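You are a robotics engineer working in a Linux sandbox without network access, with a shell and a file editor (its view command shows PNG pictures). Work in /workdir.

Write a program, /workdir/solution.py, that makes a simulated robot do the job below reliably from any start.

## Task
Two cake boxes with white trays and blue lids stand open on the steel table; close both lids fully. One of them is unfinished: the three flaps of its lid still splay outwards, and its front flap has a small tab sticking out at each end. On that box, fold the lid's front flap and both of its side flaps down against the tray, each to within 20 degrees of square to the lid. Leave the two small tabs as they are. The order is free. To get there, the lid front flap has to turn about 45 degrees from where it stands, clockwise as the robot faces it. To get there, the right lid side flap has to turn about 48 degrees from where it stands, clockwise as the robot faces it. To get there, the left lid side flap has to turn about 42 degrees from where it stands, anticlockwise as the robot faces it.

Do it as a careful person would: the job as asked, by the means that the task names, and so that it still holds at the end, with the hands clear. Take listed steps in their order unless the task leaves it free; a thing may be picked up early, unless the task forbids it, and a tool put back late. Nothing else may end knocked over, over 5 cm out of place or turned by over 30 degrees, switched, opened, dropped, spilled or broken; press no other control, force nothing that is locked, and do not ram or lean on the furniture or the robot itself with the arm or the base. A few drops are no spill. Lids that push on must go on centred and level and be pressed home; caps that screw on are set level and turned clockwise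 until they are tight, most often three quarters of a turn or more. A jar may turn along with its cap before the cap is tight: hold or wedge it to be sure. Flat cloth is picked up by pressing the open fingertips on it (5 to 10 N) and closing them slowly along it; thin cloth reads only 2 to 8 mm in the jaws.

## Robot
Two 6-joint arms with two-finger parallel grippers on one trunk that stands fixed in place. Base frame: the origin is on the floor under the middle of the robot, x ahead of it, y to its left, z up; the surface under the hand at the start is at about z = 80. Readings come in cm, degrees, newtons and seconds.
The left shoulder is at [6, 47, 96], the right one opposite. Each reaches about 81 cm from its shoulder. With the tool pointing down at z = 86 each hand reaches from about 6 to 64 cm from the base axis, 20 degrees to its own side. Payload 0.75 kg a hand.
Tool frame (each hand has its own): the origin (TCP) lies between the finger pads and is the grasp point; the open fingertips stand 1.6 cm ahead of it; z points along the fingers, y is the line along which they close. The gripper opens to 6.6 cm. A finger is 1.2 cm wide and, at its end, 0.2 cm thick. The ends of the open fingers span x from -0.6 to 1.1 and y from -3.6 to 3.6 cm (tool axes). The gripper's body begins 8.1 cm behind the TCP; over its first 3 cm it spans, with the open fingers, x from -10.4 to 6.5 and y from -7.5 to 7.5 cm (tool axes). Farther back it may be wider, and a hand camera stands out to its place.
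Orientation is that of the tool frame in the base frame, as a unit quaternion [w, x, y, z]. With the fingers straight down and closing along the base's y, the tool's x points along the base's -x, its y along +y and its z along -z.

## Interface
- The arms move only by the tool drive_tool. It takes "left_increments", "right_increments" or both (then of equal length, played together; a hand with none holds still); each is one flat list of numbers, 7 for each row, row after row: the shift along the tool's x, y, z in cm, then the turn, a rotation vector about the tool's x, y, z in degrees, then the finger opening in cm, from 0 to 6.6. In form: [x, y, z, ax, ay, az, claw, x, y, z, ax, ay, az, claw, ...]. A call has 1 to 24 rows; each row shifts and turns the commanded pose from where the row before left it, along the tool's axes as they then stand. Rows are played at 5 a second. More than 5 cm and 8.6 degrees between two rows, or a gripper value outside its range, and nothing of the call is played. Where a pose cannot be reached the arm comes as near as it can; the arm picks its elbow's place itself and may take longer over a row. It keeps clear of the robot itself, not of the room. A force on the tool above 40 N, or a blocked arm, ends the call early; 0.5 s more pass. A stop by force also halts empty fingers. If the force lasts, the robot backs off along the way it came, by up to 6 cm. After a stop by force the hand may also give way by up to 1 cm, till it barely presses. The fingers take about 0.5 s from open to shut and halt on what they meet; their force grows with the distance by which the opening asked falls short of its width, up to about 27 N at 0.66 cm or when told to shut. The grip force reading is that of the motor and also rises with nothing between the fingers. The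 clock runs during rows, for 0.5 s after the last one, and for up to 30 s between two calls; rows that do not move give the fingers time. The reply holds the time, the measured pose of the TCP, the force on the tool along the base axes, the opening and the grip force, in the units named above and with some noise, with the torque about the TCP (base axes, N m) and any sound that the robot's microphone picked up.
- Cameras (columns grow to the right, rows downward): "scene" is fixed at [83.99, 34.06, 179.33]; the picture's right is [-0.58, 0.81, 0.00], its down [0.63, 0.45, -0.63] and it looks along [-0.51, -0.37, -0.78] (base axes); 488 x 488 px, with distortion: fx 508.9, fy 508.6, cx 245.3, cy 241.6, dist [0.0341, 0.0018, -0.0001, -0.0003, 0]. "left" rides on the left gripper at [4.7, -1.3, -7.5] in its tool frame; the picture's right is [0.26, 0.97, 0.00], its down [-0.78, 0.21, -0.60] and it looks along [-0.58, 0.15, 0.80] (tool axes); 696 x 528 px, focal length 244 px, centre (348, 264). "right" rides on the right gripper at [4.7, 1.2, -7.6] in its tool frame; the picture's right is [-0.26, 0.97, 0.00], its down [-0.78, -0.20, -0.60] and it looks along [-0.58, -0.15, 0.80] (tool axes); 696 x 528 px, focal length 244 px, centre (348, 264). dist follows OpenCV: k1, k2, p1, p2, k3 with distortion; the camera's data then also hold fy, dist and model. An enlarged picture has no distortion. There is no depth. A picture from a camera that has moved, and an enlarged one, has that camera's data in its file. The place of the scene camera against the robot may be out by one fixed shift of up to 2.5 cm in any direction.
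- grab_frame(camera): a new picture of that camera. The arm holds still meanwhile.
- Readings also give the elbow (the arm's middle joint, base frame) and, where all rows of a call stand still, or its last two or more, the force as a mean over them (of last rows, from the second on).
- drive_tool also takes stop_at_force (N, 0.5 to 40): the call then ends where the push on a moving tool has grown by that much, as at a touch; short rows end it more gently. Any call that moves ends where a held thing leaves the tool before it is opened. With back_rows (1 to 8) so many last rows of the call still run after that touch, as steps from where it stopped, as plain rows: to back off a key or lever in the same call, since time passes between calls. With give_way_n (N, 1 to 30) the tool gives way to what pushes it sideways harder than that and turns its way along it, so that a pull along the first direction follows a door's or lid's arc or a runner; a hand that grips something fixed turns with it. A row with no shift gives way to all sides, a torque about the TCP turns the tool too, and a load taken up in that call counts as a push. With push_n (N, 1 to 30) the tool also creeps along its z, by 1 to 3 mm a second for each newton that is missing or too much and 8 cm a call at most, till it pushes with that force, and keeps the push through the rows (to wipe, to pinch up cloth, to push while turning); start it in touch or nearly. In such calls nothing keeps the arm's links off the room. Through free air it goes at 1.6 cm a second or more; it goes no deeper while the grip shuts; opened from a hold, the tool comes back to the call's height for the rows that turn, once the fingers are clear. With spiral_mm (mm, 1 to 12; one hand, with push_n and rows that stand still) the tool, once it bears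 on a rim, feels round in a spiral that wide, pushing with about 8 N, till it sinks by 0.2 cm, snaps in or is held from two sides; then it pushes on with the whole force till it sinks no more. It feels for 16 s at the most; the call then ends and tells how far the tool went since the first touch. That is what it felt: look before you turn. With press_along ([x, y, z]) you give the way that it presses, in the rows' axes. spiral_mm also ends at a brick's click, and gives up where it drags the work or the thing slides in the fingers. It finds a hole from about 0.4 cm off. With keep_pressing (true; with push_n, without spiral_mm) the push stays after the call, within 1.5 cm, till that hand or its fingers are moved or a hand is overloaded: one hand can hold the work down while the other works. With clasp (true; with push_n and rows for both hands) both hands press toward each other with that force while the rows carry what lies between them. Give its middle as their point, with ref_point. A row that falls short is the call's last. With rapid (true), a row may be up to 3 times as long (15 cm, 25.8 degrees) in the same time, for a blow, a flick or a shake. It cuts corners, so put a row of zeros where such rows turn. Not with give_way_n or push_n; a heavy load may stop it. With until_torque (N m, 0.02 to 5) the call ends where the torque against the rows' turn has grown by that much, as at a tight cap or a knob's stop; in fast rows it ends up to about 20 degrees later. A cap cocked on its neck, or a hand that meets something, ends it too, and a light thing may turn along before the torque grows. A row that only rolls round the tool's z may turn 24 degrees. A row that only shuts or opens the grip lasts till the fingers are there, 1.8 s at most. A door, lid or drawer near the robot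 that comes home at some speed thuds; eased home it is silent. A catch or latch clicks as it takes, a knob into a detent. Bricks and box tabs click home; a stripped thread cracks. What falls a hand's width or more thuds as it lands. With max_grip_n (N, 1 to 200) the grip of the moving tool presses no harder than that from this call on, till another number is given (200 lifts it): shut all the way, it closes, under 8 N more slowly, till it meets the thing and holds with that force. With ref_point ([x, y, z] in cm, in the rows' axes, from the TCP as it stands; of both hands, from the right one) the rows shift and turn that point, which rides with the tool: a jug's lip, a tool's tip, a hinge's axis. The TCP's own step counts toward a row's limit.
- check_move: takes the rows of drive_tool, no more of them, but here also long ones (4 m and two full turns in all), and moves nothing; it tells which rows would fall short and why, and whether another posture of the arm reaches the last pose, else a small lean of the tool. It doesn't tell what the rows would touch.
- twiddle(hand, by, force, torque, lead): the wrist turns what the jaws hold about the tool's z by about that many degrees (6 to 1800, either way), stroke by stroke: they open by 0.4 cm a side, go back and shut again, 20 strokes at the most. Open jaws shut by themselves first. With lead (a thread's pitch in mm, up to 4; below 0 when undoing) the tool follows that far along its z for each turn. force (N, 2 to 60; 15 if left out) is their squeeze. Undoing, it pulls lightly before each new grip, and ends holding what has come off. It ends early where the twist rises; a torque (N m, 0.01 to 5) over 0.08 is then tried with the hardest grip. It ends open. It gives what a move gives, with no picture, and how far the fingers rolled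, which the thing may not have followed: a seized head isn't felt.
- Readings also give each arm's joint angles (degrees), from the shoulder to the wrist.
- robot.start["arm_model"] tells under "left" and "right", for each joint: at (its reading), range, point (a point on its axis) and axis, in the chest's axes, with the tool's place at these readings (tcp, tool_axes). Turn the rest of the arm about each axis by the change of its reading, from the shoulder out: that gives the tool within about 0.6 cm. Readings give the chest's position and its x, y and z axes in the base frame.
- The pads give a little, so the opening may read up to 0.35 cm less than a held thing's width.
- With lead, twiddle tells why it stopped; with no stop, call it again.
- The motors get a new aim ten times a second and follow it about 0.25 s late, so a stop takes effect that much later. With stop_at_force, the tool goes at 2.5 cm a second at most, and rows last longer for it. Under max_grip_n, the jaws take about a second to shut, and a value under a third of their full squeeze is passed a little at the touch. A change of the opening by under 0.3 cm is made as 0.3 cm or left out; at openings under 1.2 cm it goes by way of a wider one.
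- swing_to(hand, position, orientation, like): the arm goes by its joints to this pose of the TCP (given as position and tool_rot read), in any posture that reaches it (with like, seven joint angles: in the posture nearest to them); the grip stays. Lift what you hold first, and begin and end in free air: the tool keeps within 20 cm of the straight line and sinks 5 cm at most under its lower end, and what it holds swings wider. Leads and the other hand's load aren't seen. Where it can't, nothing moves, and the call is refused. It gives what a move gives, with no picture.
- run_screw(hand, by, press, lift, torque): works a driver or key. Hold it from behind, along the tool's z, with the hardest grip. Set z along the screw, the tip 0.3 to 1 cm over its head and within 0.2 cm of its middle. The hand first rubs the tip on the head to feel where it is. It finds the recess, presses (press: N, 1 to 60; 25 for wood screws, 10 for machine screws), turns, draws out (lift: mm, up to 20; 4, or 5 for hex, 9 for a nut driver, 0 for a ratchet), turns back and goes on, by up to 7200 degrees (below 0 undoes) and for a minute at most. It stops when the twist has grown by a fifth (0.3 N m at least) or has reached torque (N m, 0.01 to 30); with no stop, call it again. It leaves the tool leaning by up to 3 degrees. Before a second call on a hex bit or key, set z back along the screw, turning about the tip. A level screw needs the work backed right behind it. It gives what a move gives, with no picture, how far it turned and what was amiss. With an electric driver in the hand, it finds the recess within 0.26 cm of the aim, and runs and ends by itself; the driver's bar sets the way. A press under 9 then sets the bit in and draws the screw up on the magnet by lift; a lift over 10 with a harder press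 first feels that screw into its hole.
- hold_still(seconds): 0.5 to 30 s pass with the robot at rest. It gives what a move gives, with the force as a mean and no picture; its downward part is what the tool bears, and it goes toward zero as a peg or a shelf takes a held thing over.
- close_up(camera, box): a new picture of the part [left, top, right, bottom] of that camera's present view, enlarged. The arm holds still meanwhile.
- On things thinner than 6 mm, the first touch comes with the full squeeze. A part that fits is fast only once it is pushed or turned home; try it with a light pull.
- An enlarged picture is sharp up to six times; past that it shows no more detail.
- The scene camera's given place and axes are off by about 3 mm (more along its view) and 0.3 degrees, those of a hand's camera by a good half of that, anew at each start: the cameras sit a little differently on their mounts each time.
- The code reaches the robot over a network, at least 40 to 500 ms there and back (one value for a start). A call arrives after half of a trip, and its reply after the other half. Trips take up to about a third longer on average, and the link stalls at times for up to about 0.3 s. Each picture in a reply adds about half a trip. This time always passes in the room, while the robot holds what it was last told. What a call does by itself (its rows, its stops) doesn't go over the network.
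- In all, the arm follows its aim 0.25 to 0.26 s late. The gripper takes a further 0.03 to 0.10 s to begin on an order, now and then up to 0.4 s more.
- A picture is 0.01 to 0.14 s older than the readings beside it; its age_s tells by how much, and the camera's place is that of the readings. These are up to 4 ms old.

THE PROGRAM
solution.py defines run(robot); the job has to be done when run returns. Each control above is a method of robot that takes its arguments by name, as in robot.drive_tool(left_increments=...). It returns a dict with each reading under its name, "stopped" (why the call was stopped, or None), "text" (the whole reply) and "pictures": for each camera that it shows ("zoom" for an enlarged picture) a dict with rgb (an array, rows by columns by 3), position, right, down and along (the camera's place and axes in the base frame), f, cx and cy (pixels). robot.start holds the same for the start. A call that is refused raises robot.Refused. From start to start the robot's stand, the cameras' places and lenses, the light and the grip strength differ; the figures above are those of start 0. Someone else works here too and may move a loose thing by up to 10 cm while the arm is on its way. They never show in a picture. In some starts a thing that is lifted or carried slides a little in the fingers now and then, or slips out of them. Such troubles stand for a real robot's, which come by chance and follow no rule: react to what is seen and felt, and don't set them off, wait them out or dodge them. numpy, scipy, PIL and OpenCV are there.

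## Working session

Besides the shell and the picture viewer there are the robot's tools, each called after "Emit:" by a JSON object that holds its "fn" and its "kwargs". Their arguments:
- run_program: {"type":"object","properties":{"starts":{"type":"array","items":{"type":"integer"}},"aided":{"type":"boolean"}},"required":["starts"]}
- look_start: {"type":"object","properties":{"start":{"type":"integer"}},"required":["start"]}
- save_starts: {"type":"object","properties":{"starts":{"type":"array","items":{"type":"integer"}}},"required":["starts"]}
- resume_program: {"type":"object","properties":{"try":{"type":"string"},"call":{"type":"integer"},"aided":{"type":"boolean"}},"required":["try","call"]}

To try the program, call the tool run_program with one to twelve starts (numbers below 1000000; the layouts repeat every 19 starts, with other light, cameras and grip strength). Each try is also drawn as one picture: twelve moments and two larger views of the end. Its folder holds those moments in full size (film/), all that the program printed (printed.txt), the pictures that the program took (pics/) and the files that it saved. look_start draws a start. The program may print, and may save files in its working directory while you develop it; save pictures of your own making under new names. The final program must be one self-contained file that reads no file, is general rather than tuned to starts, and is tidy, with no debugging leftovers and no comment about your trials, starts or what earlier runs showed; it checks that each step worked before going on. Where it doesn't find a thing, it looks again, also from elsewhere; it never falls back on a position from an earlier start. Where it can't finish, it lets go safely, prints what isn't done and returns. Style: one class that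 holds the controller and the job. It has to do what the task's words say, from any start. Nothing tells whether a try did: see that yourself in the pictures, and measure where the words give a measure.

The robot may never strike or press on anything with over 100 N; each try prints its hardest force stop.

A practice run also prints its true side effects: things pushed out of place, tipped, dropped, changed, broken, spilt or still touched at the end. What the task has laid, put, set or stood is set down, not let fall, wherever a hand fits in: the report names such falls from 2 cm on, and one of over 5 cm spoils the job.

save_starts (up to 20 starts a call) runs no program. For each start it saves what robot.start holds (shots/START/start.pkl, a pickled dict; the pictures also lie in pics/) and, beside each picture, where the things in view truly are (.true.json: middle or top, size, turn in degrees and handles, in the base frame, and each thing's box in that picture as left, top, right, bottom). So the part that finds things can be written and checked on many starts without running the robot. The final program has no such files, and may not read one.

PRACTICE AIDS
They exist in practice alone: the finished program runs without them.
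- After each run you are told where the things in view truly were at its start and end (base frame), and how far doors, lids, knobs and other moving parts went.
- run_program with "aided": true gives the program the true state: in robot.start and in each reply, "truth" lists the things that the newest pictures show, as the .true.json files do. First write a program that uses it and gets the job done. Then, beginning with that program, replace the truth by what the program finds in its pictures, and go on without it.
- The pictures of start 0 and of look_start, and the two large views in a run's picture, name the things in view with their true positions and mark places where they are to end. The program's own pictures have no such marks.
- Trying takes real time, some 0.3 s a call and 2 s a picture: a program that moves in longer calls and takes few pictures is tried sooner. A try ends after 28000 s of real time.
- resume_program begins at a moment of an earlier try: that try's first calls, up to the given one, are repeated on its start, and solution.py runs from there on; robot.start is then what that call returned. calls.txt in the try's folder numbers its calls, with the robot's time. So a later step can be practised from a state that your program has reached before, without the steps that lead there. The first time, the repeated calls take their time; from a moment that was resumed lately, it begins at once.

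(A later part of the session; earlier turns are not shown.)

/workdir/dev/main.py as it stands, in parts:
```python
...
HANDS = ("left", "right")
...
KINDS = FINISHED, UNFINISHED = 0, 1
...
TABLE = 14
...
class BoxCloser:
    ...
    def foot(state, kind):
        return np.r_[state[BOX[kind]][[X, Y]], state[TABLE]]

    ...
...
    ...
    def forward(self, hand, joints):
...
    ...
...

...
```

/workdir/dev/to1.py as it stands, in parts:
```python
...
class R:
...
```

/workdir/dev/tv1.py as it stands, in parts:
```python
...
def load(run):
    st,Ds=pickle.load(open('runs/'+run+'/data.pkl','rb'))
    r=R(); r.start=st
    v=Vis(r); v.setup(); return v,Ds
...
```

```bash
        ahead, top = -c * back + s * UP, s * back + c * UP
        frames = [[hinge, left, ahead, top]]
        for angle, out, along, reach in zip(box[FRONT:], (ahead, left, -left), (left, ahead, ahead),
                                            (LID_LENGTH / 2, LID_HALF, LID_HALF)):
            c, s = cos_sin(angle)
            frames.append([hinge + LID_LENGTH / 2 * ahead + reach * out, along, c * out - s * top, s * out + c * top])
        for out, along in ((back, left), (-back, left), (left, back), (-left, back)):
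            frames.append([foot + TRAY_HALF * out, along, UP, out])
        return np.array(frames)

    @staticmethod
    def panel_sizes(kind):
        front = TAB_REACH if kind == UNFINISHED else LID_HALF
        return np.array([[LID_HALF, LID_LENGTH], [front, FLAP_DEPTH]] + 2 * [[LID_LENGTH / 2, FLAP_DEPTH]]
                        + 4 * [[TRAY_HALF, TRAY_HEIGHT]])

    def corners(self, state, kind):
        frames, sizes = self.frames(state, kind), self.panel_sizes(kind)
        return np.concatenate([frames[:, 0] + a * sizes[:, :1] * frames[:, 1] + b * sizes[:, 1:] * frames[:, 2]
                               for a in (-1, 1) for b in (0, 1)])

    def box_distance(self, state, kind, points):
        nearest = np.full(points.shape[:-1], np.inf)
        for frame, (half, depth) in zip(self.frames(state, kind), self.panel_sizes(kind)):
            local = (points - frame[0]) @ frame[1:].T
            gap = local - np.clip(local, [-half, 0, 0], [half, depth, 0])
            nearest = np.minimum(nearest, np.linalg.norm(gap, axis=-1))
        return nearest

    def places(self, state, kind, outline, shift=0):
        frames, local = self.frames(state, kind)[outline[:, 0].astype(int)], outline[:, 1:3] + shift
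        return frames[:, 0] + local[:, :1] * frames[:, 1] + local[:, 1:] * frames[:, 2]

    @staticmethod
    def altered(state, kind, parts, values):
        state = state.copy()
        state[BOX[kind]][parts] = values
        return state

    # ---------------------------------------------------------------- pictures

    def take_picture(self, camera):
        if camera in HANDS:
            return self.call(self.robot.grab_frame, camera=camera)["pictures"][camera]
        whole = self.make_view(camera, self.robot.start["pictures"][camera])
        size = np.array(whole.rgb.shape[1::-1])
        low, high = 0 * size, size
        if self.placed == set(KINDS):
            corners = np.concatenate([self.corners(self.state, kind) for kind in KINDS])
            pixels = self.project(whole, self.state[ERROR[camera]], corners)
            low, high = np.clip(pixels.min(0) - 40, 0, size - 100), np.clip(pixels.max(0) + 40, 100, size)
        return self.call(self.robot.close_up, camera=camera, box=np.r_[low, high].tolist())["pictures"]["zoom"]

    def make_view(self, camera, picture):
        """A picture made ready for fitting. A hand camera's place is kept in the axes of its tool."""
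        rgb = cv2.GaussianBlur(picture["rgb"].astype(np.float32), (0, 0), 0.7)
        view = SimpleNamespace(
            camera=camera, rgb=rgb, blueness=np.log(rgb[..., 2] + 15) - 1.3 * np.log(rgb[..., 0] + 15), blurred={},
            focal=picture["f"], centre=np.array([picture["cx"], picture["cy"]]), eye=np.array(picture["position"]),
            axes=np.array([picture["right"], picture["down"], picture["along"]]))
        if camera in HANDS:
            tip, tool = self.read_pose(camera)
            view.joints, view.eye, view.axes = self.read_joints(camera), (view.eye - tip) @ tool, view.axes @ tool
        view.free = self.free_of_robot(view)
        return view

    def free_of_robot(self, view):
        """1 where the picture shows the room, 0 where the robot may be in the way, and at the border."""
        balls = []
        for hand in HANDS:
            joints, margin = self.posture(hand), 1.5 * (hand != view.camera)
            tip, tool, _, _ = self.forward(hand, joints)
            for side in (-1, 1):
                local = (FINGER_BALLS[:, :3] + [0, self.arms[hand].opening / 2, 0]) * [1, side, 1]
                balls.append(np.c_[tip + local @ tool.T, FINGER_BALLS[:, 3] + margin])
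            if hand != view.camera:
                centres, radii = self.balls(hand, joints)
                balls.append(np.c_[centres, radii + margin])
        balls = np.concatenate(balls)
        rows, columns = np.mgrid[:view.rgb.shape[0]:4, :view.rgb.shape[1]:4]
        eye, rays = self.rays(view, self.state, np.stack([columns, rows], -1) + 1.5)
        offsets = balls[:, :3] - eye
        along = rays @ offsets.T
        covered = ((along > 0) & (np.sum(offsets ** 2, 1) - along ** 2 < balls[:, 3] ** 2)).any(-1)
        free = cv2.resize((~covered).astype(np.float32), view.rgb.shape[1::-1])
        free[[0, -1]] = free[:, [0, -1]] = 0
        return free

    def camera_pose(self, view, error):
        if view.camera == "scene":
            return view.eye + error[..., :3], view.axes @ turn(-np.radians(error[..., 3:]))
        tip, tool, _, _ = self.forward(view.camera, view.joints + np.radians(error))
        return tip + tool @ view.eye, view.axes @ tool.swapaxes(-1, -2)

    def project(self, view, error, points):
        eye, axes = self.camera_pose(view, error)
        seen = (points - eye[..., None, :]) @ axes.swapaxes(-1, -2)
        return view.centre + view.focal * seen[..., :2] / np.maximum(seen[..., 2:], 1)

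    def rays(self, view, state, pixels):
        eye, axes = self.camera_pose(view, state[ERROR[view.camera]])
        return eye, unit((pixels - view.centre) / view.focal @ axes[:2] + axes[2])

    def blue_panel(self, view, state, kinds, pixels):
        """For each pixel, the number of the panel whose blue it should show, or -1."""
        eye, rays = self.rays(view, state, pixels)
        nearest, owner = np.full(pixels.shape[:-1], np.inf), np.full(pixels.shape[:-1], -1)
        for kind in kinds:
            for panel, (frame, raster) in enumerate(zip(self.frames(state, kind), self.prints[kind])):
                start, way = frame[1:] @ (eye - frame[0]), rays @ frame[1:].T
                far = -start[2] / (way[..., 2] + 1e-12)
                cells = (start[:2] + far[..., None] * way[..., :2] - RASTER_CORNER) * RASTER_SCALE
                cells = np.clip(cells, 0, RASTER_SIZE * RASTER_SCALE - 1).astype(int)
                colour = raster[cells[..., 1], cells[..., 0]]
                hit = (colour != NOTHING) & (far > 0) & (far < nearest)
                nearest[hit] = far[hit]
                owner[hit] = np.where((colour[hit] == BLUE) & (start[2] > 0), 8 * kind + panel, -1)
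        return owner

    def edges(self, view, state, kind, kinds):
        """The points of a box's outline at which the picture should change to blue, with normals into the blue."""
        outline = self.outlines[kind]
        shifts = (0, 0.05 * outline[:, 3:], 0.05 * outline[:, :2:-1] * [1, -1])
        points = np.array([self.places(state, kind, outline, shift) for shift in shifts])
        pixels, inside, beside = self.project(view, state[ERROR[view.camera]], points)
        normals = unit(beside - pixels)[:, ::-1] * [1, -1]
        normals *= np.sign(np.sum(normals * (inside - pixels), 1, keepdims=True))
        owner = self.blue_panel(view, state, kinds, pixels + np.array([0.3, 2.5, -0.7, -2.5])[:, None, None] * normals)
        keep = (owner[0] == 8 * kind + outline[:, 0]) & (owner[1] >= 0) & (owner[2:] < 0).all(0)
        weights = np.minimum(1, np.linalg.norm(beside - pixels, axis=1) / 0.05 * OUTLINE_STEP / 8)
        return SimpleNamespace(outline=outline[keep], points=points[0, keep], pixels=pixels[keep],
                               normals=normals[keep], weights=weights[keep])

    @staticmethod
    def agreement(view, edges, pixels, reach):
        """How well the picture bears out these edges, to about reach pixels, for each row of pixel places."""
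        if not len(edges.outline):
            return np.zeros(len(pixels))
        if reach not in view.blurred:
            view.blurred[reach] = cv2.GaussianBlur(view.blueness, (0, 0), reach / 2)
        inside, outside = (sample(view.blurred[reach], pixels + step * edges.normals) for step in (reach, -reach))
        return (sample(view.free, pixels) * (np.clip((inside - outside) / 0.35, -0.5, 1) - 0.4)) @ edges.weights

    @staticmethod
    def find_edges(view, edges, reach):
        """How far along its normal each edge is found, whether it is found, and whether it is in sight at all."""
        steps = np.arange(-reach - 3, reach + 3.1, 0.5)
        probes = edges.pixels[:, None] + steps[:, None] * edges.normals[:, None]
        contrast = 6 * gaussian_filter1d(sample(view.blueness, probes), 2, order=1)
        appeal = np.minimum(contrast, 0.3 + 0.2 * contrast) * (1 - 0.4 * (steps / steps[-1]) ** 2)
        rows, best = np.arange(len(probes)), 6 + np.argmax(appeal[:, 6:-6], 1)
        near = best[:, None] + np.arange(-4, 5)
        change = np.sum(np.gradient(sample(view.rgb, probes), axis=1) ** 2, -1)[rows[:, None], near] ** 2 + 1e-9
        in_sight = sample(view.free, probes).min(1) > 0.5
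        return np.sum(change * steps[near], 1) / change.sum(1), in_sight & (contrast[rows, best] > 0.08), in_sight

    # ---------------------------------------------------------------- estimating the state

    def look(self, cameras, angles_changed=True):
        """Takes pictures and brings the state up to date. Gives the boxes that the pictures confirm."""
        views = [self.make_view(camera, self.take_picture(camera)) for camera in cameras]
        fit = self.fit(views, self.state, self.placed, set(), angles_changed)
        for view in views:
            lost = set(KINDS) - (fit.kinds - fit.refuted)
            if lost:
                trial = self.fit(views, self.search(view, fit.start, lost), set(KINDS), lost, True)
                fit = max(fit, trial, key=lambda one: one.merit)
        if fit.refuted or len(fit.views) < len(views):
            fit = self.fit(fit.views, fit.start, fit.kinds - fit.refuted, fit.fresh, angles_changed or bool(fit.fresh))
        self.state[:], self.spread = fit.state, fit.spread
        self.placed = (fit.kinds - fit.refuted) - (fit.fresh - fit.confirmed)
        self.calibrated |= {view.camera for view in fit.views}
        return fit.confirmed

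    def fit(self, views, start, kinds, fresh, angles_changed):
        """Fits these boxes and the cameras' errors to the views. Nothing is known beforehand of the fresh boxes."""
        spread = self.spread.copy()
        for kind in KINDS:
            doubt = np.r_[1, 1, 2, [10] * 4] if angles_changed else np.r_[0.4, 0.4, 1, [1] * 4]
            doubt = doubt * (10 if kind in fresh else 1)
            doubt[FRONT:] *= kind == UNFINISHED
            spread[BOX[kind], BOX[kind]] += np.diag(doubt ** 2)
        state = start.copy()
        for view in views:
            if view.camera in HANDS:
                spread[ERROR[view.camera], ERROR[view.camera]] += self.joint_spread(view.camera, 0.3, 0.6, 2)
        steady = [view for view in views if view.camera == "scene" or view.camera in self.calibrated]
        if angles_changed:
            state = self.sweep_angles(steady, state, kinds, 5)
        for view in views:
            if view.camera in HANDS:
                state = self.align_hand(view, state, spread, kinds)
        if angles_changed:
            state = self.sweep_angles(views, state, kinds, 3)
        mean = np.r_[state[:TABLE], start[TABLE:]]
        for reach in (10, 7, 5, 3, 3, 2):
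            state, information, due, met = self.refine(views, state, mean, np.linalg.inv(spread), kinds, reach)
        good = [view for i, view in enumerate(views) if met[:, i].sum() > max(20, 0.55 * due[:, i].sum())]
        return SimpleNamespace(
            start=start, state=state, spread=np.linalg.inv(information), kinds=set(kinds), fresh=fresh, views=good,
            due=due, met=met, merit=met.sum() - 0.5 * due.sum(),
            confirmed={kind for kind in kinds if met[kind].sum() > max(40, 0.62 * due[kind].sum())},
            refuted={kind for kind in kinds if due[kind].sum() > 40 and met[kind].sum() < 0.62 * due[kind].sum()})

    def sweep_angles(self, views, state, kinds, reach):
        """Tries each hinge through its whole range. One that the views say nothing about stays as it is."""
        for kind, part in STEPS:
            if kind in kinds:
                angles = np.r_[state[BOX[kind]][part], np.arange(0, 91, 3) if part == LID else np.arange(30, 91, 4)]
                scores = -0.025 * np.abs(angles - angles[0])
                for (i, angle), view in product(enumerate(angles), views):
                    edges = self.edges(view, self.altered(state, kind, part, angle), kind, kinds)
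                    scores[i] += self.agreement(view, edges, edges.pixels[None], reach)[0]
                state = self.altered(state, kind, part, angles[np.argmax(scores)])
        return state

    def align_hand(self, view, state, spread, kinds):
        """Tries joint offsets, as widely as they are in doubt, for those that lay the model on a hand's picture."""
        state, where = state.copy(), ERROR[view.camera]
        for width, reach in ((1.3, 8), (0.35, 4)):
            errors = state[where] + width * self.random.multivariate_normal(np.zeros(6), spread[where, where], 2000)
            errors[0] = state[where]
            scores = np.zeros(len(errors))
            for kind in kinds:
                edges = self.edges(view, state, kind, kinds)
                scores += self.agreement(view, edges, self.project(view, errors, edges.points), reach)
            state[where] = errors[np.argmax(scores)]
        return state

    def refine(self, views, state, mean, prior, kinds, reach):
        """One robust Gauss-Newton step. Also counts, by box and view, the edges that are due and those that are met."""
        slopes, gaps, weights = [np.zeros((0, STATE_SIZE))], [[]], [[]]
        due, met = np.zeros((2, len(KINDS), len(views)))
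        for kind, (i, view) in product(kinds, enumerate(views)):
            edges, where = self.edges(view, state, kind, kinds), ERROR[view.camera]
            if not len(edges.outline):
                continue
            gap, found, in_sight = self.find_edges(view, edges, reach)
            due[kind, i], met[kind, i] = in_sight.sum(), np.sum(found & (np.abs(gap) < 1.5))
            slope = np.zeros((len(gap), STATE_SIZE))
            for index in np.r_[BOX[kind], TABLE, where]:
                nudged = state + 0.01 * (np.arange(STATE_SIZE) == index)
                pixels = self.project(view, nudged[where], self.places(nudged, kind, edges.outline))
                slope[:, index] = np.sum((pixels - edges.pixels) * edges.normals, 1) / 0.01
            slopes.append(slope[found])
            gaps.append(gap[found])
            weights.append(edges.weights[found] / 4)
        slope, gap, weight = (np.concatenate(parts) for parts in (slopes, gaps, weights))
        step = np.zeros(STATE_SIZE)
        for scale in (reach / 2, reach / 3, reach / 4):
            trust = weight / (1 + ((gap - slope @ step) / max(scale, 0.7)) ** 2) ** 2
            information = slope.T @ (trust[:, None] * slope) + prior
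            step = np.linalg.solve(information, slope.T @ (trust * gap) + prior @ (mean - state))
        return state + step, information, due, met

    def search(self, view, state, lost):
        """Looks all over the table for the lost boxes. Gives the state with their best places that do not overlap."""
        choices = []
        for kind in KINDS:
            if kind not in lost:
                choices.append([(0, state[BOX[kind]][:FRONT])])
                continue
            poses = product((28, 46, 64), range(-36, 37, 18), range(-30, 31, 15), range(0, 91, 15))
            rough = sorted((self.slide(view, state, kind, pose, 9, 6) for pose in poses), key=lambda hit: -hit[0])
            choices.append([])
            while rough and len(choices[-1]) < 4:
                pose = rough[0][1]
                poses = [pose + [0, 0, yaw, lid] for yaw in (-7, 0, 7) for lid in (-10, -5, 0, 5, 10)]
                choices[-1].append(max((self.slide(view, state, kind, near, 3, 3) for near in poses),
                                       key=lambda hit: hit[0]))
                rough = [hit for hit in rough if np.linalg.norm(hit[1][:YAW] - pose[:YAW]) > 6]
        pair = max(product(*choices), key=lambda pair: pair[0][0] + pair[1][0] - 1000 * (
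            np.linalg.norm(pair[0][1][:YAW] - pair[1][1][:YAW]) < 2 * TRAY_HALF))
        for kind, (_, pose) in zip(KINDS, pair):
            state = self.altered(state, kind, slice(FRONT), pose)
        return state

    def slide(self, view, state, kind, pose, span, reach):
        """The best score and pose of a box that is slid over the table by up to span."""
        edges = self.edges(view, self.altered(state, kind, slice(FRONT), pose), kind, [kind])
        shifts = np.stack(grid(np.linspace(-span, span, 13), np.linspace(-span, span, 13), [0]), 1)
        pixels = self.project(view, state[ERROR[view.camera]], edges.points + shifts[:, None])
        scores = self.agreement(view, edges, pixels, reach)
        return scores.max(), pose + np.r_[shifts[np.argmax(scores)], 0]

    def joint_spread(self, hand, shift, tilt, most):
        """The covariance of joint offsets that shift and tilt the fingertips by about this much."""
        tip, _, points, axes = self.forward(hand, self.read_joints(hand))
        effect = np.c_[np.radians(np.cross(axes, tip - points)) / shift, axes / tilt]
        return np.linalg.inv(effect @ effect.T + np.eye(6) / most ** 2)

    # ---------------------------------------------------------------- planning

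    def plan_view(self, hand, target, bearing):
        heading, tilt, distance = grid(range(-60, 61, 15), [15, 25, 35, 45], [26, 30, 34])
        cost = (heading / 25) ** 2 + ((tilt - 35) / 15) ** 2 + ((distance - 34) / 8) ** 2
        directions = self.pointing(bearing + heading, tilt)
        tips = target - distance[:, None] * directions
        tools = self.tool_frames(hand, tips, directions, 0 * tilt)
        paths, _ = self.rank(hand, (tips + 5 * tools[..., 0])[:, None], tools, cost, shun=self.posture(OTHER[hand]))
        if not len(paths):
            raise Trouble("no place to look from is within reach")
        return paths[0, 0]

    def plan_lid(self, kind):
        """A hand and its path: above the lid, along the lid's arc, home, and away."""
        side, radius, tilt, swing = grid([-6, -3, 0, 3, 6], [14, 16], range(0, 51, 10), [-30, 0, 30])
        cost = (side / 8) ** 2 + (16 - radius) / 8 + ((tilt - 10) / 40) ** 2 + (swing / 60) ** 2
        start = self.boxes[kind, LID]
        arc = [(angle, 0.3, 0) for angle in np.linspace(start, min(start, 6), int(start / 10) + 2)]
        states, tips = self.waypoints(kind, LID, side, radius, [(start, 4, 3), (start, 1.5, 0), *arc, (0, 0.5, 0), (0, 7, 0)])
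        plans = []
        for hand in HANDS:
            tools = self.tools_from_above(hand, tips[:, -1], tilt, swing)
            paths, costs = self.rank(hand, tips, tools, cost, kind, states, self.posture(OTHER[hand]))
            plans += [(cost, hand, path) for cost, path in zip(costs, paths)]
        if not plans:
            raise Trouble("the lid is out of reach")
        return min(plans, key=lambda plan: plan[0])[1:]

    def plan_fold(self, flap):
        """The folding hand, its path, and the path of the hand that holds the box down meanwhile."""
        plans = []
        for hand in HANDS:
            folds, fold_costs = self.rank_folds(hand, flap)
            holds, hold_costs = self.rank_holds(OTHER[hand])
            for fold, fold_cost in zip(folds, fold_costs):
                room = self.arm_gap(*self.balls(OTHER[hand], holds), hand, fold[[0, 1, -3, -1]]).min((1, 2))
                costs = fold_cost + hold_costs + 2 * np.maximum(0, 3 - room)
                plans += [(cost, hand, fold, hold) for cost, hold in zip(costs[room > 0.3], holds[room > 0.3])]
        if not plans:
            raise Trouble("the hands cannot reach the flap and hold the box together")
        return min(plans, key=lambda plan: plan[0])[1:]

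    def rank_folds(self, hand, flap):
        """Paths that lead down beside the flap, along its arc, home against the tray, out and away."""
        places = [-6, -3, 3, 6] if flap == FRONT else [-4, -2, 0, 2, 4, 6]
        place, lean, skew, roll = grid(places, [27, 33, 40], range(-30, 31, 10), range(-60, 61, 30))
        cost = (place / 8) ** 2 + ((lean - 38) / 15) ** 2 + (skew / 40) ** 2 + (roll / 90) ** 2
        start = min(self.boxes[UNFINISHED, flap], 75)
        arc = [(angle, 1.0, 0) for angle in np.linspace(start, 80, int((80 - start) / 12) + 2)]
        stations = [(start, 3, 6), (start, 2, 0), *arc, (90, 0.35, 0), (90, 3, 0.5), (90, 5, 9)]
        states, tips = self.waypoints(UNFINISHED, flap, place, np.full(len(place), 4.6), stations)
        _, along, _, out = self.frames(states[-1], UNFINISHED)[flap - LID]
        directions = unit(-UP - np.tan(np.radians(lean))[:, None] * out + np.tan(np.radians(skew))[:, None] * along)
        return self.rank(hand, tips, self.tool_frames(hand, tips[:, -1], directions, roll), cost, UNFINISHED, states)

    def rank_holds(self, hand):
        """Paths that lead from above the shut lid to near it and onto it."""
        side, radius, tilt, swing = grid([-8, -6, -3, 0, 3, 6, 8], [7, 10, 13, 16], range(10, 51, 10), [-30, 0, 30])
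        cost = (side / 8) ** 2 + ((radius - 12) / 8) ** 2 + ((tilt - 15) / 40) ** 2 + (swing / 60) ** 2
        states, tips = self.waypoints(UNFINISHED, LID, side, radius, [(0, 6, 0), (0, 1.2, 0), (0, 0, 0)])
        tools = self.tools_from_above(hand, tips[:, -1], tilt, swing)
        return self.rank(hand, tips, tools, cost, UNFINISHED, states, self.posture(OTHER[hand]))

    def waypoints(self, kind, part, along, away, stations):
        """States and fingertip places for points of a panel; a station is its angle, a lift off it and a rise."""
        states = [self.altered(self.state, kind, part, angle) for angle, _, _ in stations]
        tips = []
        for state, (_, lift, rise) in zip(states, stations):
            frame = self.frames(state, kind)[part - LID]
            tips.append(frame[0] + np.c_[along, away] @ frame[1:3] + lift * frame[3] + rise * UP)
        return states, np.stack(tips, 1)

    @staticmethod
    def pointing(bearing, tilt):
        (c, s), (down, out) = cos_sin(bearing), cos_sin(tilt)
        return np.stack([out * c, out * s, -down], -1)

    def tools_from_above(self, hand, tips, tilt, swing):
        away = tips - self.arms[hand].points[1]
        directions = self.pointing(np.degrees(np.arctan2(away[:, 1], away[:, 0])) + swing, tilt)
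        return self.tool_frames(hand, tips, directions, 0 * tilt)

    def tool_frames(self, hand, tips, directions, rolls):
        across = np.cross(UP, tips - self.arms[hand].points[1])
        y = unit(across - directions * np.sum(across * directions, -1, keepdims=True))
        return np.stack([np.cross(y, directions), y, directions], -1) @ turn(np.radians(rolls)[:, None] * UP)

    def rank(self, hand, tips, tools, cost, kind=None, states=(), shun=None):
        """The best of the options (waypoints, one tool frame, a cost) as joint paths, with their costs.

        The fingertips are to work on this kind of box, which passes through these states; shun is a posture of the
        other arm to keep away from.
        """
        paths, good = self.reach(hand, tips, np.broadcast_to(tools[:, None], tips.shape + (3,)))
        paths, cost = paths[good], cost[good]
        room = self.clearance(hand, paths, self.placed - {kind}, shun).min(1)
        cost = cost + 2 * np.maximum(0, 3 - room) + 0.05 * np.maximum(0, 50 - np.degrees(paths[..., 2]).min(1))
        centres, radii = self.balls(hand, paths)
        wanted = radii + np.r_[-9, -9, -9, 0.3, 1.0, np.full(len(radii) - 5, 2.5)]
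        crowding = np.zeros(len(paths))
        for i, state in enumerate(states):
            crowding = np.maximum(crowding, (wanted - self.box_distance(state, kind, centres[:, i])).max(1))
        cost = cost + 2 * crowding
        order = [i for i in np.argsort(cost) if room[i] > 0.3 and crowding[i] < 2][:80]
        return paths[order], cost[order]

    def reach(self, hand, tips, tools):
        """Joint paths for these options, and which of them the arm can follow at ease."""
        arm = self.arms[hand]
        wrist, now = tips - 21.5 * tools[..., 2] - arm.points[1], arm.points[4] - arm.points[1]
        seed = np.zeros(tips.shape[:-1] + (6,)) + np.radians([0, 10, 85, 0, 60, 0])
        seed[..., 0] = arm.at[0] + (np.arctan2(wrist[..., 1], wrist[..., 0]) - np.arctan2(now[1], now[0])) * arm.axes[0, 2]
        joints, error = self.inverse(hand, tips, tools, seed)
        motors = np.degrees(joints) - self.state[ERROR[hand]]
        low, high = np.degrees(arm.limits)
        good = ((error < 0.1) & (np.minimum(motors - low, high - motors).min(-1) > 4)
                & (motors[..., 2] > 28) & (motors[..., 4] > 12) & (np.abs(motors[..., 3]) < 100))
        return joints, good.all(1)

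    def clearance(self, hand, joints, kinds, shun):
        """How far the arm stays from the table, these boxes and the other arm."""
        centres, radii = self.balls(hand, joints)
        gap = centres[..., 2] - self.state[TABLE]
        for kind in kinds:
            gap = np.minimum(gap, self.box_distance(self.state, kind, centres))
        gap = gap - radii
        if shun is not None:
            gap = np.minimum(gap, self.arm_gap(centres, radii, OTHER[hand], shun))
        return gap.min(-1)

    def arm_gap(self, centres, radii, hand, postures):
        """How far each of these balls stays from that arm in those postures, less a margin."""
        others, other_radii = self.balls(hand, np.atleast_2d(postures))
        others, other_radii = others.reshape(-1, 3), np.tile(other_radii, len(others))
        squares = np.sum(centres ** 2, -1)[..., None] - 2 * centres @ others.T + np.sum(others ** 2, -1)
        return (np.sqrt(np.maximum(squares, 0)) - other_radii).min(-1) - radii - 1.5

    # ---------------------------------------------------------------- moving

    def call(self, control, **arguments):
        reply = control(**arguments)
        self.readings.update(reply)
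        return reply

    def travel(self, hand, goal, opening):
        """Goes through free air by the shortest of many bent joint paths that keeps clear of everything."""
        start, shun = self.posture(hand), self.posture(OTHER[hand])
        ends = self.clearance(hand, np.array([start, goal]), self.placed, shun)
        share = np.linspace(0, 1, 25)
        wanted = np.minimum(4.0, np.minimum(ends[0] + 20 * share, ends[1] + 20 * (1 - share)) - 0.3)
        bends = self.random.normal(size=(300, 2, 6)) * np.radians([25, 30, 30, 0, 30, 0])
        bends *= np.linspace(0, 1, len(bends))[:, None, None]
        waves = np.stack([np.sin(np.pi * share), 0.5 * np.sin(2 * np.pi * share)], 1)
        paths = start + share[:, None] * (goal - start) + waves @ bends
        low, high = self.arms[hand].limits + np.radians(self.state[ERROR[hand]])
        low = np.minimum(low + np.radians([3, 3, 22, 3, 112, 3]), np.minimum(start, goal) - 1e-6)
        high = np.maximum(high - np.radians(3), np.maximum(start, goal) + 1e-6)
        paths = paths[((paths >= low) & (paths <= high)).all((1, 2))]
        lack = np.maximum(0, wanted - self.clearance(hand, paths, self.placed, shun)).max(1)
        length = np.linalg.norm(np.diff(paths, axis=1), axis=2).sum(1)
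        best = np.argmin(10 * lack + length)
        if lack[best] > 2:
            raise Trouble(f"the {hand} hand has no clear way")
        stride = int(np.ceil(25 / (1 + np.degrees(length[best]) / 6)))
        self.drive(hand, paths[best][::-stride][::-1], 4.0, opening=opening)

    def drive(self, hand, path, step, free=True, opening=None):
        """Follows a joint path in rows of at most step cm, commanding beyond it by the joints' sag and friction.

        Where the hand ends free of any load, what it falls short by is taken as sag.
        """
        arm = self.arms[hand]
        joints = self.fill(hand, [self.read_joints(hand), *(path - np.radians(self.state[ERROR[hand]]))], step)
        arm.opening = arm.opening if opening is None else opening
        rows = []
        for before, after in zip(joints, joints[1:]):
            arm.sense = np.clip(arm.sense + (after - before) / np.radians(0.1), -1, 1)
            tip, tool = arm.aim
            arm.aim = new_tip, new_tool = self.forward(hand, after + arm.sag + arm.sense * self.dead_band(hand, after))[:2]
            shift = tool.T @ (new_tip - TIP * new_tool[:, 2] - tip + TIP * tool[:, 2])
            twist = turn_vector(tool.T @ new_tool)
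            parts = int(max(np.linalg.norm(shift) / 4.8, np.degrees(np.linalg.norm(twist)) / 8.3)) + 1
            rows += [[*(turn(twist * part / parts).T @ shift / parts), *np.degrees(twist / parts), arm.opening]
                     for part in range(parts)]
        self.play(hand, rows)
        if free:
            arm.sag = arm.sag + 0.8 * (joints[-1] - self.read_joints(hand))

    def fill(self, hand, path, step):
        filled = [path[0][None]]
        for start, end in zip(path, path[1:]):
            tips, tools, _, _ = self.forward(hand, np.linspace(start, end, 5))
            length = np.linalg.norm(np.diff(tips, axis=0), axis=1).max()
            angle = np.linalg.norm(turn_vector(tools[1:] @ tools[:-1].swapaxes(1, 2)), axis=1).max()
            filled.append(np.linspace(start, end, int(4 * max(length / step, np.degrees(angle) / 4.5)) + 2)[1:])
        return np.concatenate(filled)

    def dead_band(self, hand, joints):
        """How far each joint trails its command by friction; the shoulder's grows with its load."""
        points = self.forward(hand, joints)[2]
        return np.radians([0.17, 0.3 + 0.017 * np.linalg.norm((points[4] - points[1])[:2]), 0.42, 0.05, 0.2, 0.13])

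    def play(self, hand, rows, **options):
        arm = self.arms[hand]
        for first in range(0, len(rows), 24):
            increments = {f"{hand}_increments": np.ravel(rows[first:first + 24]).astype(float).tolist()}
            reply = self.call(self.robot.drive_tool, **increments, **options)
            if reply["stopped"] or "out of reach" in reply["text"]:
                arm.aim, arm.sag, arm.sense = self.read_pose(hand), np.zeros(6), np.zeros(6)
                raise Trouble(f"the {hand} hand was stopped ({reply['stopped'] or 'out of reach'})")

    def miss(self, hand, goal):
        return self.forward(hand, self.posture(hand))[0] - self.forward(hand, goal)[0]

    def settle(self, hand, goal):
        for _ in range(3):
            if np.linalg.norm(self.miss(hand, goal)) > 0.3:
                self.drive(hand, [goal], 1.5)

    def press_lid(self, hand, keep):
        """Lets the fingertips down onto a lid until they bear on it lightly, and checks that it is there and shut."""
        arm = self.arms[hand]
        before = self.read_pose(hand)[0]
        self.play(hand, [[0] * 6 + [SHUT]] * 10, push_n=4 if keep else 3, keep_pressing=keep,
                  press_along=(arm.aim[1].T @ -UP).tolist())
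        arm.aim = arm.aim[0] + self.read_pose(hand)[0] - before - 1.5 * UP, arm.aim[1]
        height = self.forward(hand, self.posture(hand))[0][2] - self.state[TABLE] - TRAY_HEIGHT
        if abs(height) > 1.5:
            raise Trouble(f"the {hand} hand came to rest {height:+.1f} cm from the height of a shut lid")

    def lift_off(self, hand, goal):
        """Rises after a press, which has moved the commanded pose by an amount that only now shows."""
        arm = self.arms[hand]
        self.drive(hand, [goal], 1.5, free=False)
        arm.aim = arm.aim[0] + self.miss(hand, goal), arm.aim[1]
        self.settle(hand, goal)

    def withdraw(self):
        """Backs each hand that is at work out along its fingers, the lower one first."""
        for hand in sorted(HANDS, key=lambda hand: self.read_pose(hand)[0][2]):
            arm = self.arms[hand]
            if arm.opening == SHUT:
                tip, tool, _, _ = self.forward(hand, self.posture(hand))
                goal = self.inverse(hand, tip - 8 * tool[:, 2], tool, self.posture(hand))[0]
                try:
                    self.lift_off(hand, goal)
                except (Trouble, self.robot.Refused) as trouble:
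                    print(f"The {hand} hand could not back out fully: {trouble}.")

    # ---------------------------------------------------------------- kinematics

    def arm_model(self, hand):
        """The arm's geometry in the base frame, and what the controller keeps of its commands."""
        model = self.robot.start["arm_model"][hand]
        chest, axes = np.array(self.readings["chest position"]), np.array(self.readings["chest axes"])
        used = np.linalg.norm(model["axis"], axis=1) > 0.5
        tool = turn(turn_vector((np.array(model["tool_axes"]) @ axes).T))
        return SimpleNamespace(
            used=used, at=np.radians(model["at"])[used], limits=np.radians(model["range"])[used].T,
            points=chest + np.array(model["point"])[used] @ axes, axes=unit(np.array(model["axis"])[used] @ axes),
            tool=tool, tip=chest + np.array(model["tcp"]) @ axes + TIP * tool[:, 2],
            aim=self.read_pose(hand), sag=np.zeros(6), sense=np.zeros(6), opening=self.readings[f"{hand}_grip_width"])

    def forward(self, hand, joints):
        """The fingertips' place, the tool's axes, and each joint's place and axis."""
        arm = self.arms[hand]
        steps = turn((joints - arm.at)[..., None] * arm.axes)
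        rot, shift = np.broadcast_to(np.eye(3), joints.shape[:-1] + (3, 3)), np.zeros(joints.shape[:-1] + (3,))
        points, axes = [], []
        for j, (point, axis) in enumerate(zip(arm.points, arm.axes)):
            points.append(rot @ point + shift)
            axes.append(rot @ axis)
            rot = rot @ steps[..., j, :, :]
            shift = points[-1] - rot @ point
        return rot @ arm.tip + shift, rot @ arm.tool, np.stack(points, -2), np.stack(axes, -2)

    def inverse(self, hand, tip, tool, seed):
        """The joints nearest to the seed for this pose, and the error that is left."""
        joints = seed
        for _ in range(25):
            at, rot, points, axes = self.forward(hand, joints)
            error = np.concatenate([tip - at, 20 * turn_vector(tool @ rot.swapaxes(-1, -2))], -1)
            if np.abs(error).max() < 0.005:
                break
            slope = np.concatenate([np.cross(axes, at[..., None, :] - points), 20 * axes], -1)
            step = np.linalg.solve(slope @ slope.swapaxes(-1, -2) + np.eye(6), slope @ error[..., None])[..., 0]
            step /= np.maximum(1, np.abs(step).max(-1, keepdims=True) / 0.4)
            joints = np.clip(joints + step, *self.arms[hand].limits)
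        return joints, np.linalg.norm(error, axis=-1)

    def read_pose(self, hand):
        """The fingertips' place and the tool's axes as the motors tell them."""
        tool = Rotation.from_quat(np.roll(self.readings[f"{hand}_tool_rot"], -1)).as_matrix()
        return np.array(self.readings[f"{hand}_position"]) + TIP * tool[:, 2], tool

    def read_joints(self, hand):
        seed = np.radians(self.readings[f"{hand}_joint angles"])[self.arms[hand].used]
        return self.inverse(hand, *self.read_pose(hand), seed)[0]

    def posture(self, hand):
        """The joints as they truly stand: the readings with the offsets that the cameras have shown."""
        return self.read_joints(hand) + np.radians(self.state[ERROR[hand]])

    def balls(self, hand, joints):
        """Centres and radii of the balls that stand for the hand and the forearm."""
        tip, tool, points, _ = self.forward(hand, joints)
        on_hand = tip[..., None, :] + HAND_BALLS[:, :3] @ tool.swapaxes(-1, -2)
        share = np.linspace(0.15, 1, 7)[:, None]
        on_forearm = points[..., 4:5, :] * (1 - share) + points[..., 2:3, :] * share
        return np.concatenate([on_hand, on_forearm], -2), np.r_[HAND_BALLS[:, 3], np.full(len(share), 4.0)]


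def run(robot):
    BoxCloser(robot).run()
E
cat > dev/to1.py <<'E'
# offline replay of recorded looks through main.look
import sys,pickle,time,numpy as np,cv2
sys.path.insert(0,'dev')
from main import *
np.set_printoptions(precision=1,suppress=True,linewidth=220)
class R:
    Refused=type('Refused',(Exception,),{})
class Off(BoxCloser):
    def take_picture(self,c): return self.pics['zoom' if c=='scene' else c]
    def fit(self,*a):
        self.nfit+=1; self.last=super().fit(*a); self.lastviews=a[0]; return self.last
def undist(p):
    K=np.array([[p['f'],0,p['cx']],[0,p.get('fy',p['f']),p['cy']],[0,0,1]]); K2=K.copy(); K2[1,1]=p['f']
    return {**p,'rgb':cv2.undistort(p['rgb'],K,np.array(p.get('dist',[0]*5)),None,K2)}
def draw(v,view,state,kinds):
    im=np.clip(view.rgb,0,255).astype(np.uint8)[:,:,::-1].copy()
    im[view.free<0.5]=im[view.free<0.5]//2+np.array([0,0,40],np.uint8)
    for k in kinds:
        e=v.edges(view,state,k,kinds)
        if not len(e.outline): continue
        g,f,s=v.find_edges(view,e,2)
        for p,o,ff,ss in zip(e.pixels,g,f,s):
            if np.abs(p).max()<2000: cv2.circle(im,tuple(int(round(x)) for x in p),1,(128,128,128) if not ss else (0,255,0) if ff and abs(o)<1.5 else (0,0,255),-1)
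    return im
def replay(run,verbose=True):
    st,Ds=pickle.load(open('runs/'+run+'/data.pkl','rb'))
    r=R(); r.start=st; v=Off(r); v.nfit=0
    v.pics={'zoom':undist(st['pictures']['scene'])}
    t=time.time(); c=v.look(['scene'])
    print(run,'first',c,v.boxes[0,:4]-Ds[0]['true'][0,:4],v.boxes[1]-Ds[0]['true'][1],v.last.met.ravel()/v.last.due.ravel(),'%.1fs'%(time.time()-t))
    for d in Ds:
        v.readings.update(d['readings']); v.pics=d['pics']; v.nfit=0
        for h in HANDS: v.arms[h].opening=d['opening'][h]
        cams=['scene' if c=='zoom' else c for c in d['pics']]
        t=time.time(); c=v.look(cams,not d['tag'].startswith('pre'))
        E=v.boxes-d['true']; f=v.last
        off=[v.forward(h,v.posture(h))[0]-v.read_pose(h)[0] for h in HANDS]
        if verbose: print(' ',d['tag'].ljust(7),len(c),v.nfit,E[0,:4],E[1],'%.1f'%v.state[TABLE],(100*f.met.sum(0)/f.due.sum(0)).astype(int),*off,'%.1fs'%(time.time()-t))
    return v
if __name__=='__main__':
    for run in sys.argv[1:]: replay(run)
E
python3 dev/to1.py 009_start7 009_start6
```

```text
009_start7 first {0, 1} [-0.2  1.  -0.1  0.2] [-0.4  1.2 -0.3  0.4 -0.8 -0.2  4. ] [0.9 0.9] 4.0s
  survey  2 1 [ 0.1 -0.2 -0.   0.2] [-0.1 -0.1  0.   0.4 -0.  -1.7  2.6] 80.0 [79 95 94] [ 0.4 -0.6  0.9] [-0.1  0.4  0.4] 1.3s
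  prelid  2 1 [-0.  -0.4 -0.1  0.1] [-0.2 -0.2 -0.1  0.3 -0.4 -1.6  3.6] 79.9 [80 97] [-0.3 -0.4  0.3] [-0.1  0.3  0.3] 0.2s
  lidA-   2 1 [ 0.  -0.4  0.  -0.1] [-0.1 -0.2  0.  -0.1 -0.6 -0.6  3.7] 79.9 [84 96] [ 0.4 -0.7  0.9] [-0.1  0.3  0.3] 1.2s
  lidA    2 1 [ 0.  -0.4  0.1 -0.1] [-0.1 -0.2  0.  -0.1 -0.4 -0.2  3.8] 79.9 [83 94] [ 0.4 -0.7  0.9] [-0.1  0.3  0.3] 1.2s
  prelid  2 1 [ 0.2 -0.1  0.1 -0.2] [ 0.2  0.1  0.1  0.2 -0.7 -0.3 -0.3] 79.9 [85 96] [ 0.6 -0.5  0.9] [-0.1  0.8  0.4] 0.2s
  lidB-   2 1 [ 0.3 -0.1  0.2 -0.4] [ 0.4  0.1  0.2 -0.1 -0.4 -1.3 -0.3] 79.9 [92 97 88] [0.  0.2 0.5] [0.1 0.4 0.4] 1.8s
  lidB    2 1 [ 0.3 -0.1  0.3 -0.4] [ 0.4  0.1  0.3 -0.1 -0.4 -1.4 -0.3] 79.9 [92 95 87] [0.  0.2 0.5] [0.1 0.4 0.3] 1.8s
  prefold 2 1 [ 0.3 -0.1  0.3 -0.4] [ 0.4  0.2  0.4  0.1  0.  -1.  -0.1] 79.9 [85 88 96] [0.6 0.4 1.2] [-0.1  0.8  0.5] 0.3s
  left-   2 1 [ 0.3 -0.1  0.3 -0.4] [ 0.4  0.2  0.4  0.  -0.5 -1.5 -0.2] 79.9 [91 97 90] [0.1 0.2 0.6] [0.2 0.5 0.2] 1.8s
  left    2 1 [ 0.3 -0.1  0.3 -0.4] [ 0.5  0.1  0.3  0.1 -0.5 -0.1 -0.2] 79.9 [93 97 91] [0.1 0.2 0.5] [0.2 0.4 0.2] 1.8s
  prefold 2 1 [ 0.3 -0.1  0.3 -0.3] [ 0.5  0.2  0.3  0.3 -0.  -0.2 -0.1] 79.9 [88 99 98] [0.6 0.6 0.6] [0.4 0.4 0. ] 0.3s
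  right-  2 1 [ 0.4 -0.1  0.3 -0.4] [ 0.5  0.2  0.3  0.2 -0.4 -0.3 -0.3] 79.9 [92 95 85] [0.1 0.3 0.4] [0.2 0.5 0.3] 1.8s
  right   2 1 [ 0.4 -0.1  0.3 -0.4] [ 0.6  0.2  0.4  0.3 -0.5 -0.2 -0.3] 79.9 [93 95 91] [0.1 0.3 0.4] [0.2 0.4 0.4] 1.8s
  prefold 2 1 [ 0.3 -0.1  0.3 -0.2] [ 0.6  0.3  0.5  0.5 -0.5 -0.3 -0.3] 80.0 [88 90 95] [1.1 0.9 1.3] [-0.3  1.1  0.1] 0.3s
  front-  2 1 [ 0.3 -0.1  0.3 -0.3] [ 0.6  0.2  0.4  0.3 -0.4 -0.2 -0.2] 80.0 [91 96 92] [0.1 0.3 0.6] [0.2 0.4 0.4] 1.8s
  front   2 1 [ 0.3 -0.1  0.3 -0.3] [ 0.5  0.2  0.4  0.3 -0.  -0.3 -0.3] 80.0 [91 98 91] [0.1 0.3 0.6] [0.2 0.3 0.4] 1.8s
009_start6 first {0, 1} [-0.4 -1.3  0.1  0.5] [-0.6 -1.1  0.   1.1  0.9 -0.1 -0.2] [1. 1.] 4.4s
  survey  2 1 [-0.3 -0.4  0.1  0.4] [-0.4 -0.2  0.1  0.4 -0.1 -0.6 45.8] 79.8 [95 93 94] [ 0.1 -0.7  0.3] [-0.1  0.1  0.4] 1.3s
  prelid  2 1 [-0.6 -0.3  0.1  0.3] [-0.6 -0.2  0.1  0.1 -0.3 -0.4 45.5] 79.7 [94 93] [-0.4 -0.2 -0.3] [-0.4  0.1  0.4] 0.2s
  lidA-   2 1 [-0.6 -0.3  0.2  0.3] [-0.7 -0.1  0.   0.1 -0.5 -0.3 45.4] 79.7 [94 96] [-0.2 -0.8  0.3] [-0.4  0.1  0.3] 1.1s
  lidA    2 1 [-0.7 -0.2  0.2  0.2] [-0.7 -0.1 -0.  -0.1 -0.6 -0.4 45.2] 79.7 [92 96] [-0.1 -0.8  0.3] [-0.4  0.1  0.3] 1.1s
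  prelid  2 1 [-0.3  0.1  0.3  0.1] [-0.2  0.2  0.3  0.7  0.  -0.3 45.2] 79.7 [92 94] [ 0.1 -0.5  0.4] [-0.1  0.7  0.3] 0.2s
  lidB-   2 1 [-0.2  0.1  0.4  0.1] [-0.1  0.4  0.3 -0.1 -0.5 -0.5 -1.4] 79.7 [93 94 92] [ 0.1  0.5 -0.3] [-0.   0.4  0.3] 1.8s
  lidB    2 1 [-0.2  0.1  0.4  0.1] [-0.1  0.4  0.3 -0.  -0.4 -0.5 -1.3] 79.7 [94 95 93] [ 0.1  0.5 -0.3] [-0.1  0.3  0.4] 1.8s
  prefold 2 1 [-0.2  0.2  0.6  0.1] [ 0.   0.5  0.6  0.1 -0.3 -0.5 -0.9] 79.7 [95 86 90] [0.3 0.7 0.2] [-0.1  0.9  0.4] 0.4s
  left-   2 1 [-0.1  0.2  0.6  0. ] [ 0.2  0.6  0.4  0.2 -0.6 -0.6 -1.1] 79.7 [95 94 91] [ 0.1  0.5 -0.3] [0.2 0.4 0.2] 1.8s
  left    2 1 [-0.1  0.3  0.6 -0. ] [ 0.2  0.5  0.6  0.3 -0.5 -0.8 -1.4] 79.7 [93 93 90] [ 0.1  0.6 -0.4] [0.1 0.4 0.3] 1.8s
  prefold 2 1 [-0.1  0.3  0.6 -0. ] [ 0.3  0.5  0.6  0.5 -0.   1.5 -1.3] 79.5 [94 89 67] [ 0.9  2.3 -0.4] [ 0.4  0.6 -0.2] 0.4s
  right-  2 1 [-0.   0.3  0.6 -0.1] [ 0.3  0.6  0.4  0.5 -0.6 -0.8 -1.2] 79.4 [94 92 93] [ 0.4  1.  -0.8] [0.3 0.4 0. ] 1.8s
  right   2 1 [-0.   0.3  0.5  0. ] [ 0.3  0.5  0.5  0.5 -0.4 -0.7  0.3] 79.4 [94 93 94] [ 0.4  0.8 -0.8] [ 0.3  0.5 -0. ] 1.8s
  prefold 2 1 [-0.1  0.3  0.7  0. ] [ 0.3  0.5  0.7  0.7 -0.3 -0.4  0.1] 79.6 [94 86 95] [0.8 0.8 0.4] [-0.3  1.3  0. ] 0.3s
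  front-  2 1 [-0.1  0.3  0.6  0.1] [ 0.3  0.6  0.6  0.5 -0.5 -1.1  0.4] 79.7 [93 97 93] [ 0.2  0.6 -0.2] [0.4 0.4 0.3] 1.8s
  front   2 1 [-0.1  0.3  0.7  0.1] [ 0.3  0.6  0.7  0.6 -0.2 -1.1  0.3] 79.7 [91 98 93] [ 0.3  0.7 -0.3] [0.3 0.3 0.3] 1.8s
```

```bash
cd /workdir && cat > dev/to2.py <<'E'
import sys; sys.path.insert(0,'dev')
from to1 import *
def go(run,ims):
    st,Ds=pickle.load(open('runs/'+run+'/data.pkl','rb'))
    r=R(); r.start=st; v=Off(r); v.nfit=0
    v.pics={'zoom':undist(st['pictures']['scene'])}
    v.look(['scene']); worst=np.zeros(5); prev=None
    for n,d in enumerate(Ds):
        v.readings.update(d['readings']); v.pics=d['pics']; v.nfit=0
        for h in HANDS: v.arms[h].opening=d['opening'][h]
        cams=['scene' if c=='zoom' else c for c in d['pics']]
        rel=lambda: {h:v.forward(h,v.posture(h))[0]-v.foot(v.state,0 if n==1 else 1) for h in cams[1:]}
        r0=rel(); c=v.look(cams,not d['tag'].startswith('pre')); r1=rel()
        E=v.boxes-d['true']; f=v.last; sup=f.met.sum(0)/f.due.sum(0)
        jump=max(np.linalg.norm(r1[h]-r0[h]) for h in r0) if d['tag'].startswith('pre') else 0
        ang=np.r_[E[0,3],E[1,3:]]
        flag=len(c)<2 or v.nfit>1 or sup.min()<0.76 or jump>1.0 or np.abs(ang).max()>4
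        if flag:
            print(run,n,d['tag'].ljust(7),len(c),v.nfit,E[0,:4],E[1],'%.1f'%v.state[TABLE],cams,(100*sup).astype(int),'jump %.1f'%jump,flush=True)
            row=np.zeros((300,488+696*2,3),np.uint8)
            for w in v.lastviews:
                im=draw(v,w,v.state,KINDS); x={'scene':0,'left':488,'right':488+696}[w.camera]
                if w.camera=='scene': im=cv2.resize(im,None,fx=.62,fy=.62)
                im=im[:300]; row[:im.shape[0],x:x+im.shape[1]]=im
            cv2.putText(row,'%s %d %s'%(run[4:],n,d['tag']),(310,20),0,0.5,(0,255,0),1); cv2.imwrite('dev/o/%s_%d.png'%(run[4:],n),row)
    print(run,'end',E[0,:4],E[1],'%.1f'%v.state[TABLE],flush=True)
for run in sys.argv[1:]: go(run,[])
E
mkdir -p dev/o; export OMP_NUM_THREADS=1 OPENBLAS_NUM_THREADS=1; (python3 dev/to2.py 008_start0 008_start5 009_start1 009_start2 > a.txt &  python3 dev/to2.py 009_start3 009_start6 009_start7 009_start11 > b.txt; wait); cat a.txt b.txt
```

```text
008_start0 0 survey  2 3 [-0.2 -0.2  0.   0.6] [-0.3 -0.1 -0.   0.6  0.2 -1.3  0.3] 79.8 ['scene', 'left', 'right'] [84 96] jump 0.0
008_start0 1 prelid  2 1 [-0.2 -0.   0.   1.1] [-0.3  0.1 -0.2  0.7  0.2 -1.2  0.1] 80.0 ['scene', 'left'] [93 98] jump 1.2
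008_start0 end [ 0.6  0.  -0.1  0.3] [ 0.5  0.1  0.   0.6 -0.4 -0.7 -0.2] 80.0
008_start5 0 survey  2 2 [-0.3  0.1 -0.1  0.1] [-0.4  0.2  0.1  0.3 -0.2 -0.9 -0.4] 79.7 ['scene', 'left', 'right'] [89 97 85] jump 0.0
008_start5 13 prefold 2 2 [-0.5 -0.  -0.3  0.1] [-0.8  0.  -0.4  0.5 -0.5 -0.7 -0.9] 79.8 ['scene', 'right', 'left'] [80 91] jump 0.5
008_start5 end [-0.5 -0.  -0.3  0.3] [-0.7  0.  -0.2  0.2 -0.3 -0.7 -0.7] 79.9
009_start1 end [-0.4 -0.2  0.2  0.6] [-0.3 -0.   0.4  0.7 -0.3 -1.   0.2] 79.7
009_start2 0 survey  2 2 [-0.2 -0.1 -0.1  0.3] [-0.4  0.1 -0.   0.4  0.3 -1.3  0.4] 79.8 ['scene', 'left', 'right'] [87 96 96] jump 0.0
009_start2 end [-0.1 -0.3 -0.  -0.2] [-0.2 -0.1 -0.1  0.6  0.  -0.6 -0.1] 79.9
009_start3 0 survey  2 1 [-0.4 -0.7  0.1  0.3] [-0.5 -0.5  0.1  0.2 -0.3 -1.4 18.6] 79.9 ['scene', 'left', 'right'] [89 84 91] jump 0.0
009_start3 1 prelid  2 1 [ 0.2 -0.6  0.1  0.4] [ 0.1 -0.4 -0.1  0.4 -0.3 -1.2 18.4] 79.9 ['scene', 'left'] [86 99] jump 1.9
009_start3 2 lidA-   2 1 [ 0.4 -0.4 -0.3  0.6] [ 0.3 -0.2 -0.   0.2 -0.5  0.2 18.5] 79.8 ['scene', 'left'] [90 98] jump 0.0
009_start3 3 lidA    2 1 [ 0.5 -0.3 -0.2  0.4] [ 0.4 -0.1 -0.   0.2 -0.5 -0.1 18.6] 79.8 ['scene', 'left'] [90 98] jump 0.0
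009_start3 4 prelid  2 2 [ 0.5 -0.3 -0.1  0.1] [ 0.4 -0.1 -0.1  0.3 -0.4 -0.5 18.6] 79.8 ['scene', 'right'] [92] jump 0.0
009_start3 7 prefold 2 1 [ 0.4 -0.5 -0.4  0. ] [ 0.1 -0.5 -0.1  0.  -0.9 -1.4 -0. ] 79.8 ['scene', 'left', 'right'] [92 97 97] jump 1.1
009_start3 end [ 0.4 -0.6 -0.6  0.3] [ 0.  -0.5 -0.6  0.9 -0.5 -0.8 -0.3] 79.8
009_start6 0 survey  2 1 [-0.3 -0.4  0.1  0.4] [-0.4 -0.2  0.1  0.4 -0.1 -0.6 45.8] 79.8 ['scene', 'left', 'right'] [95 93 94] jump 0.0
009_start6 1 prelid  2 1 [-0.6 -0.3  0.1  0.3] [-0.6 -0.2  0.1  0.1 -0.3 -0.4 45.5] 79.7 ['scene', 'left'] [94 93] jump 0.4
009_start6 2 lidA-   2 1 [-0.6 -0.3  0.2  0.3] [-0.7 -0.1  0.   0.1 -0.5 -0.3 45.4] 79.7 ['scene', 'left'] [94 96] jump 0.0
009_start6 3 lidA    2 1 [-0.7 -0.2  0.2  0.2] [-0.7 -0.1 -0.  -0.1 -0.6 -0.4 45.2] 79.7 ['scene', 'left'] [92 96] jump 0.0
009_start6 4 prelid  2 1 [-0.3  0.1  0.3  0.1] [-0.2  0.2  0.3  0.7  0.  -0.3 45.2] 79.7 ['scene', 'right'] [92 94] jump 0.8
009_start6 10 prefold 2 1 [-0.1  0.3  0.6 -0. ] [ 0.3  0.5  0.7  0.5 -0.   1.6 -1.3] 79.5 ['scene', 'right', 'left'] [93 88 67] jump 1.3
009_start6 13 prefold 2 1 [-0.1  0.3  0.7  0. ] [ 0.3  0.5  0.7  0.7 -0.3 -0.4  0.1] 79.6 ['scene', 'right', 'left'] [94 86 95] jump 1.2
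009_start6 end [-0.1  0.3  0.7  0.1] [ 0.3  0.6  0.7  0.6 -0.2 -1.1  0.3] 79.7
009_start7 end [ 0.3 -0.1  0.3 -0.3] [ 0.5  0.2  0.4  0.3 -0.  -0.3 -0.3] 80.0
009_start11 0 survey  1 5 [-2.  -1.   0.  30.4] [-0.4  0.2  0.1  0.2  0.6 -0.5  0.4] 79.9 ['scene', 'left', 'right'] [82 93] jump 0.0
009_start11 1 prelid  2 2 [-0.  -0.2  0.2  0.5] [-0.1  0.8 -0.1  0.5 -0.7 -0.3  8. ] 80.3 ['scene', 'left'] [77 92] jump 2.6
009_start11 2 lidA-   2 1 [ 1.   0.  -0.1  0.7] [ 0.9  0.2 -0.   0.  -0.8 -0.2  7.8] 80.3 ['scene', 'left'] [84 94] jump 0.0
009_start11 3 lidA    2 1 [ 1.1  0.1 -0.1  0.6] [ 1.   0.3 -0.1 -0.  -0.5 -0.6  7.8] 80.3 ['scene', 'left'] [88 95] jump 0.0
009_start11 4 prelid  2 1 [ 0.7 -0.3 -0.4  0.2] [ 0.4 -0.3 -0.4 -0.2 -0.6 -1.1  0.3] 80.2 ['scene', 'right'] [90 98] jump 1.4
009_start11 end [ 0.9 -0.6 -1.1 -0.3] [ 0.4 -0.8 -1.2  0.5 -0.4 -0.6 -0.3] 80.1
```

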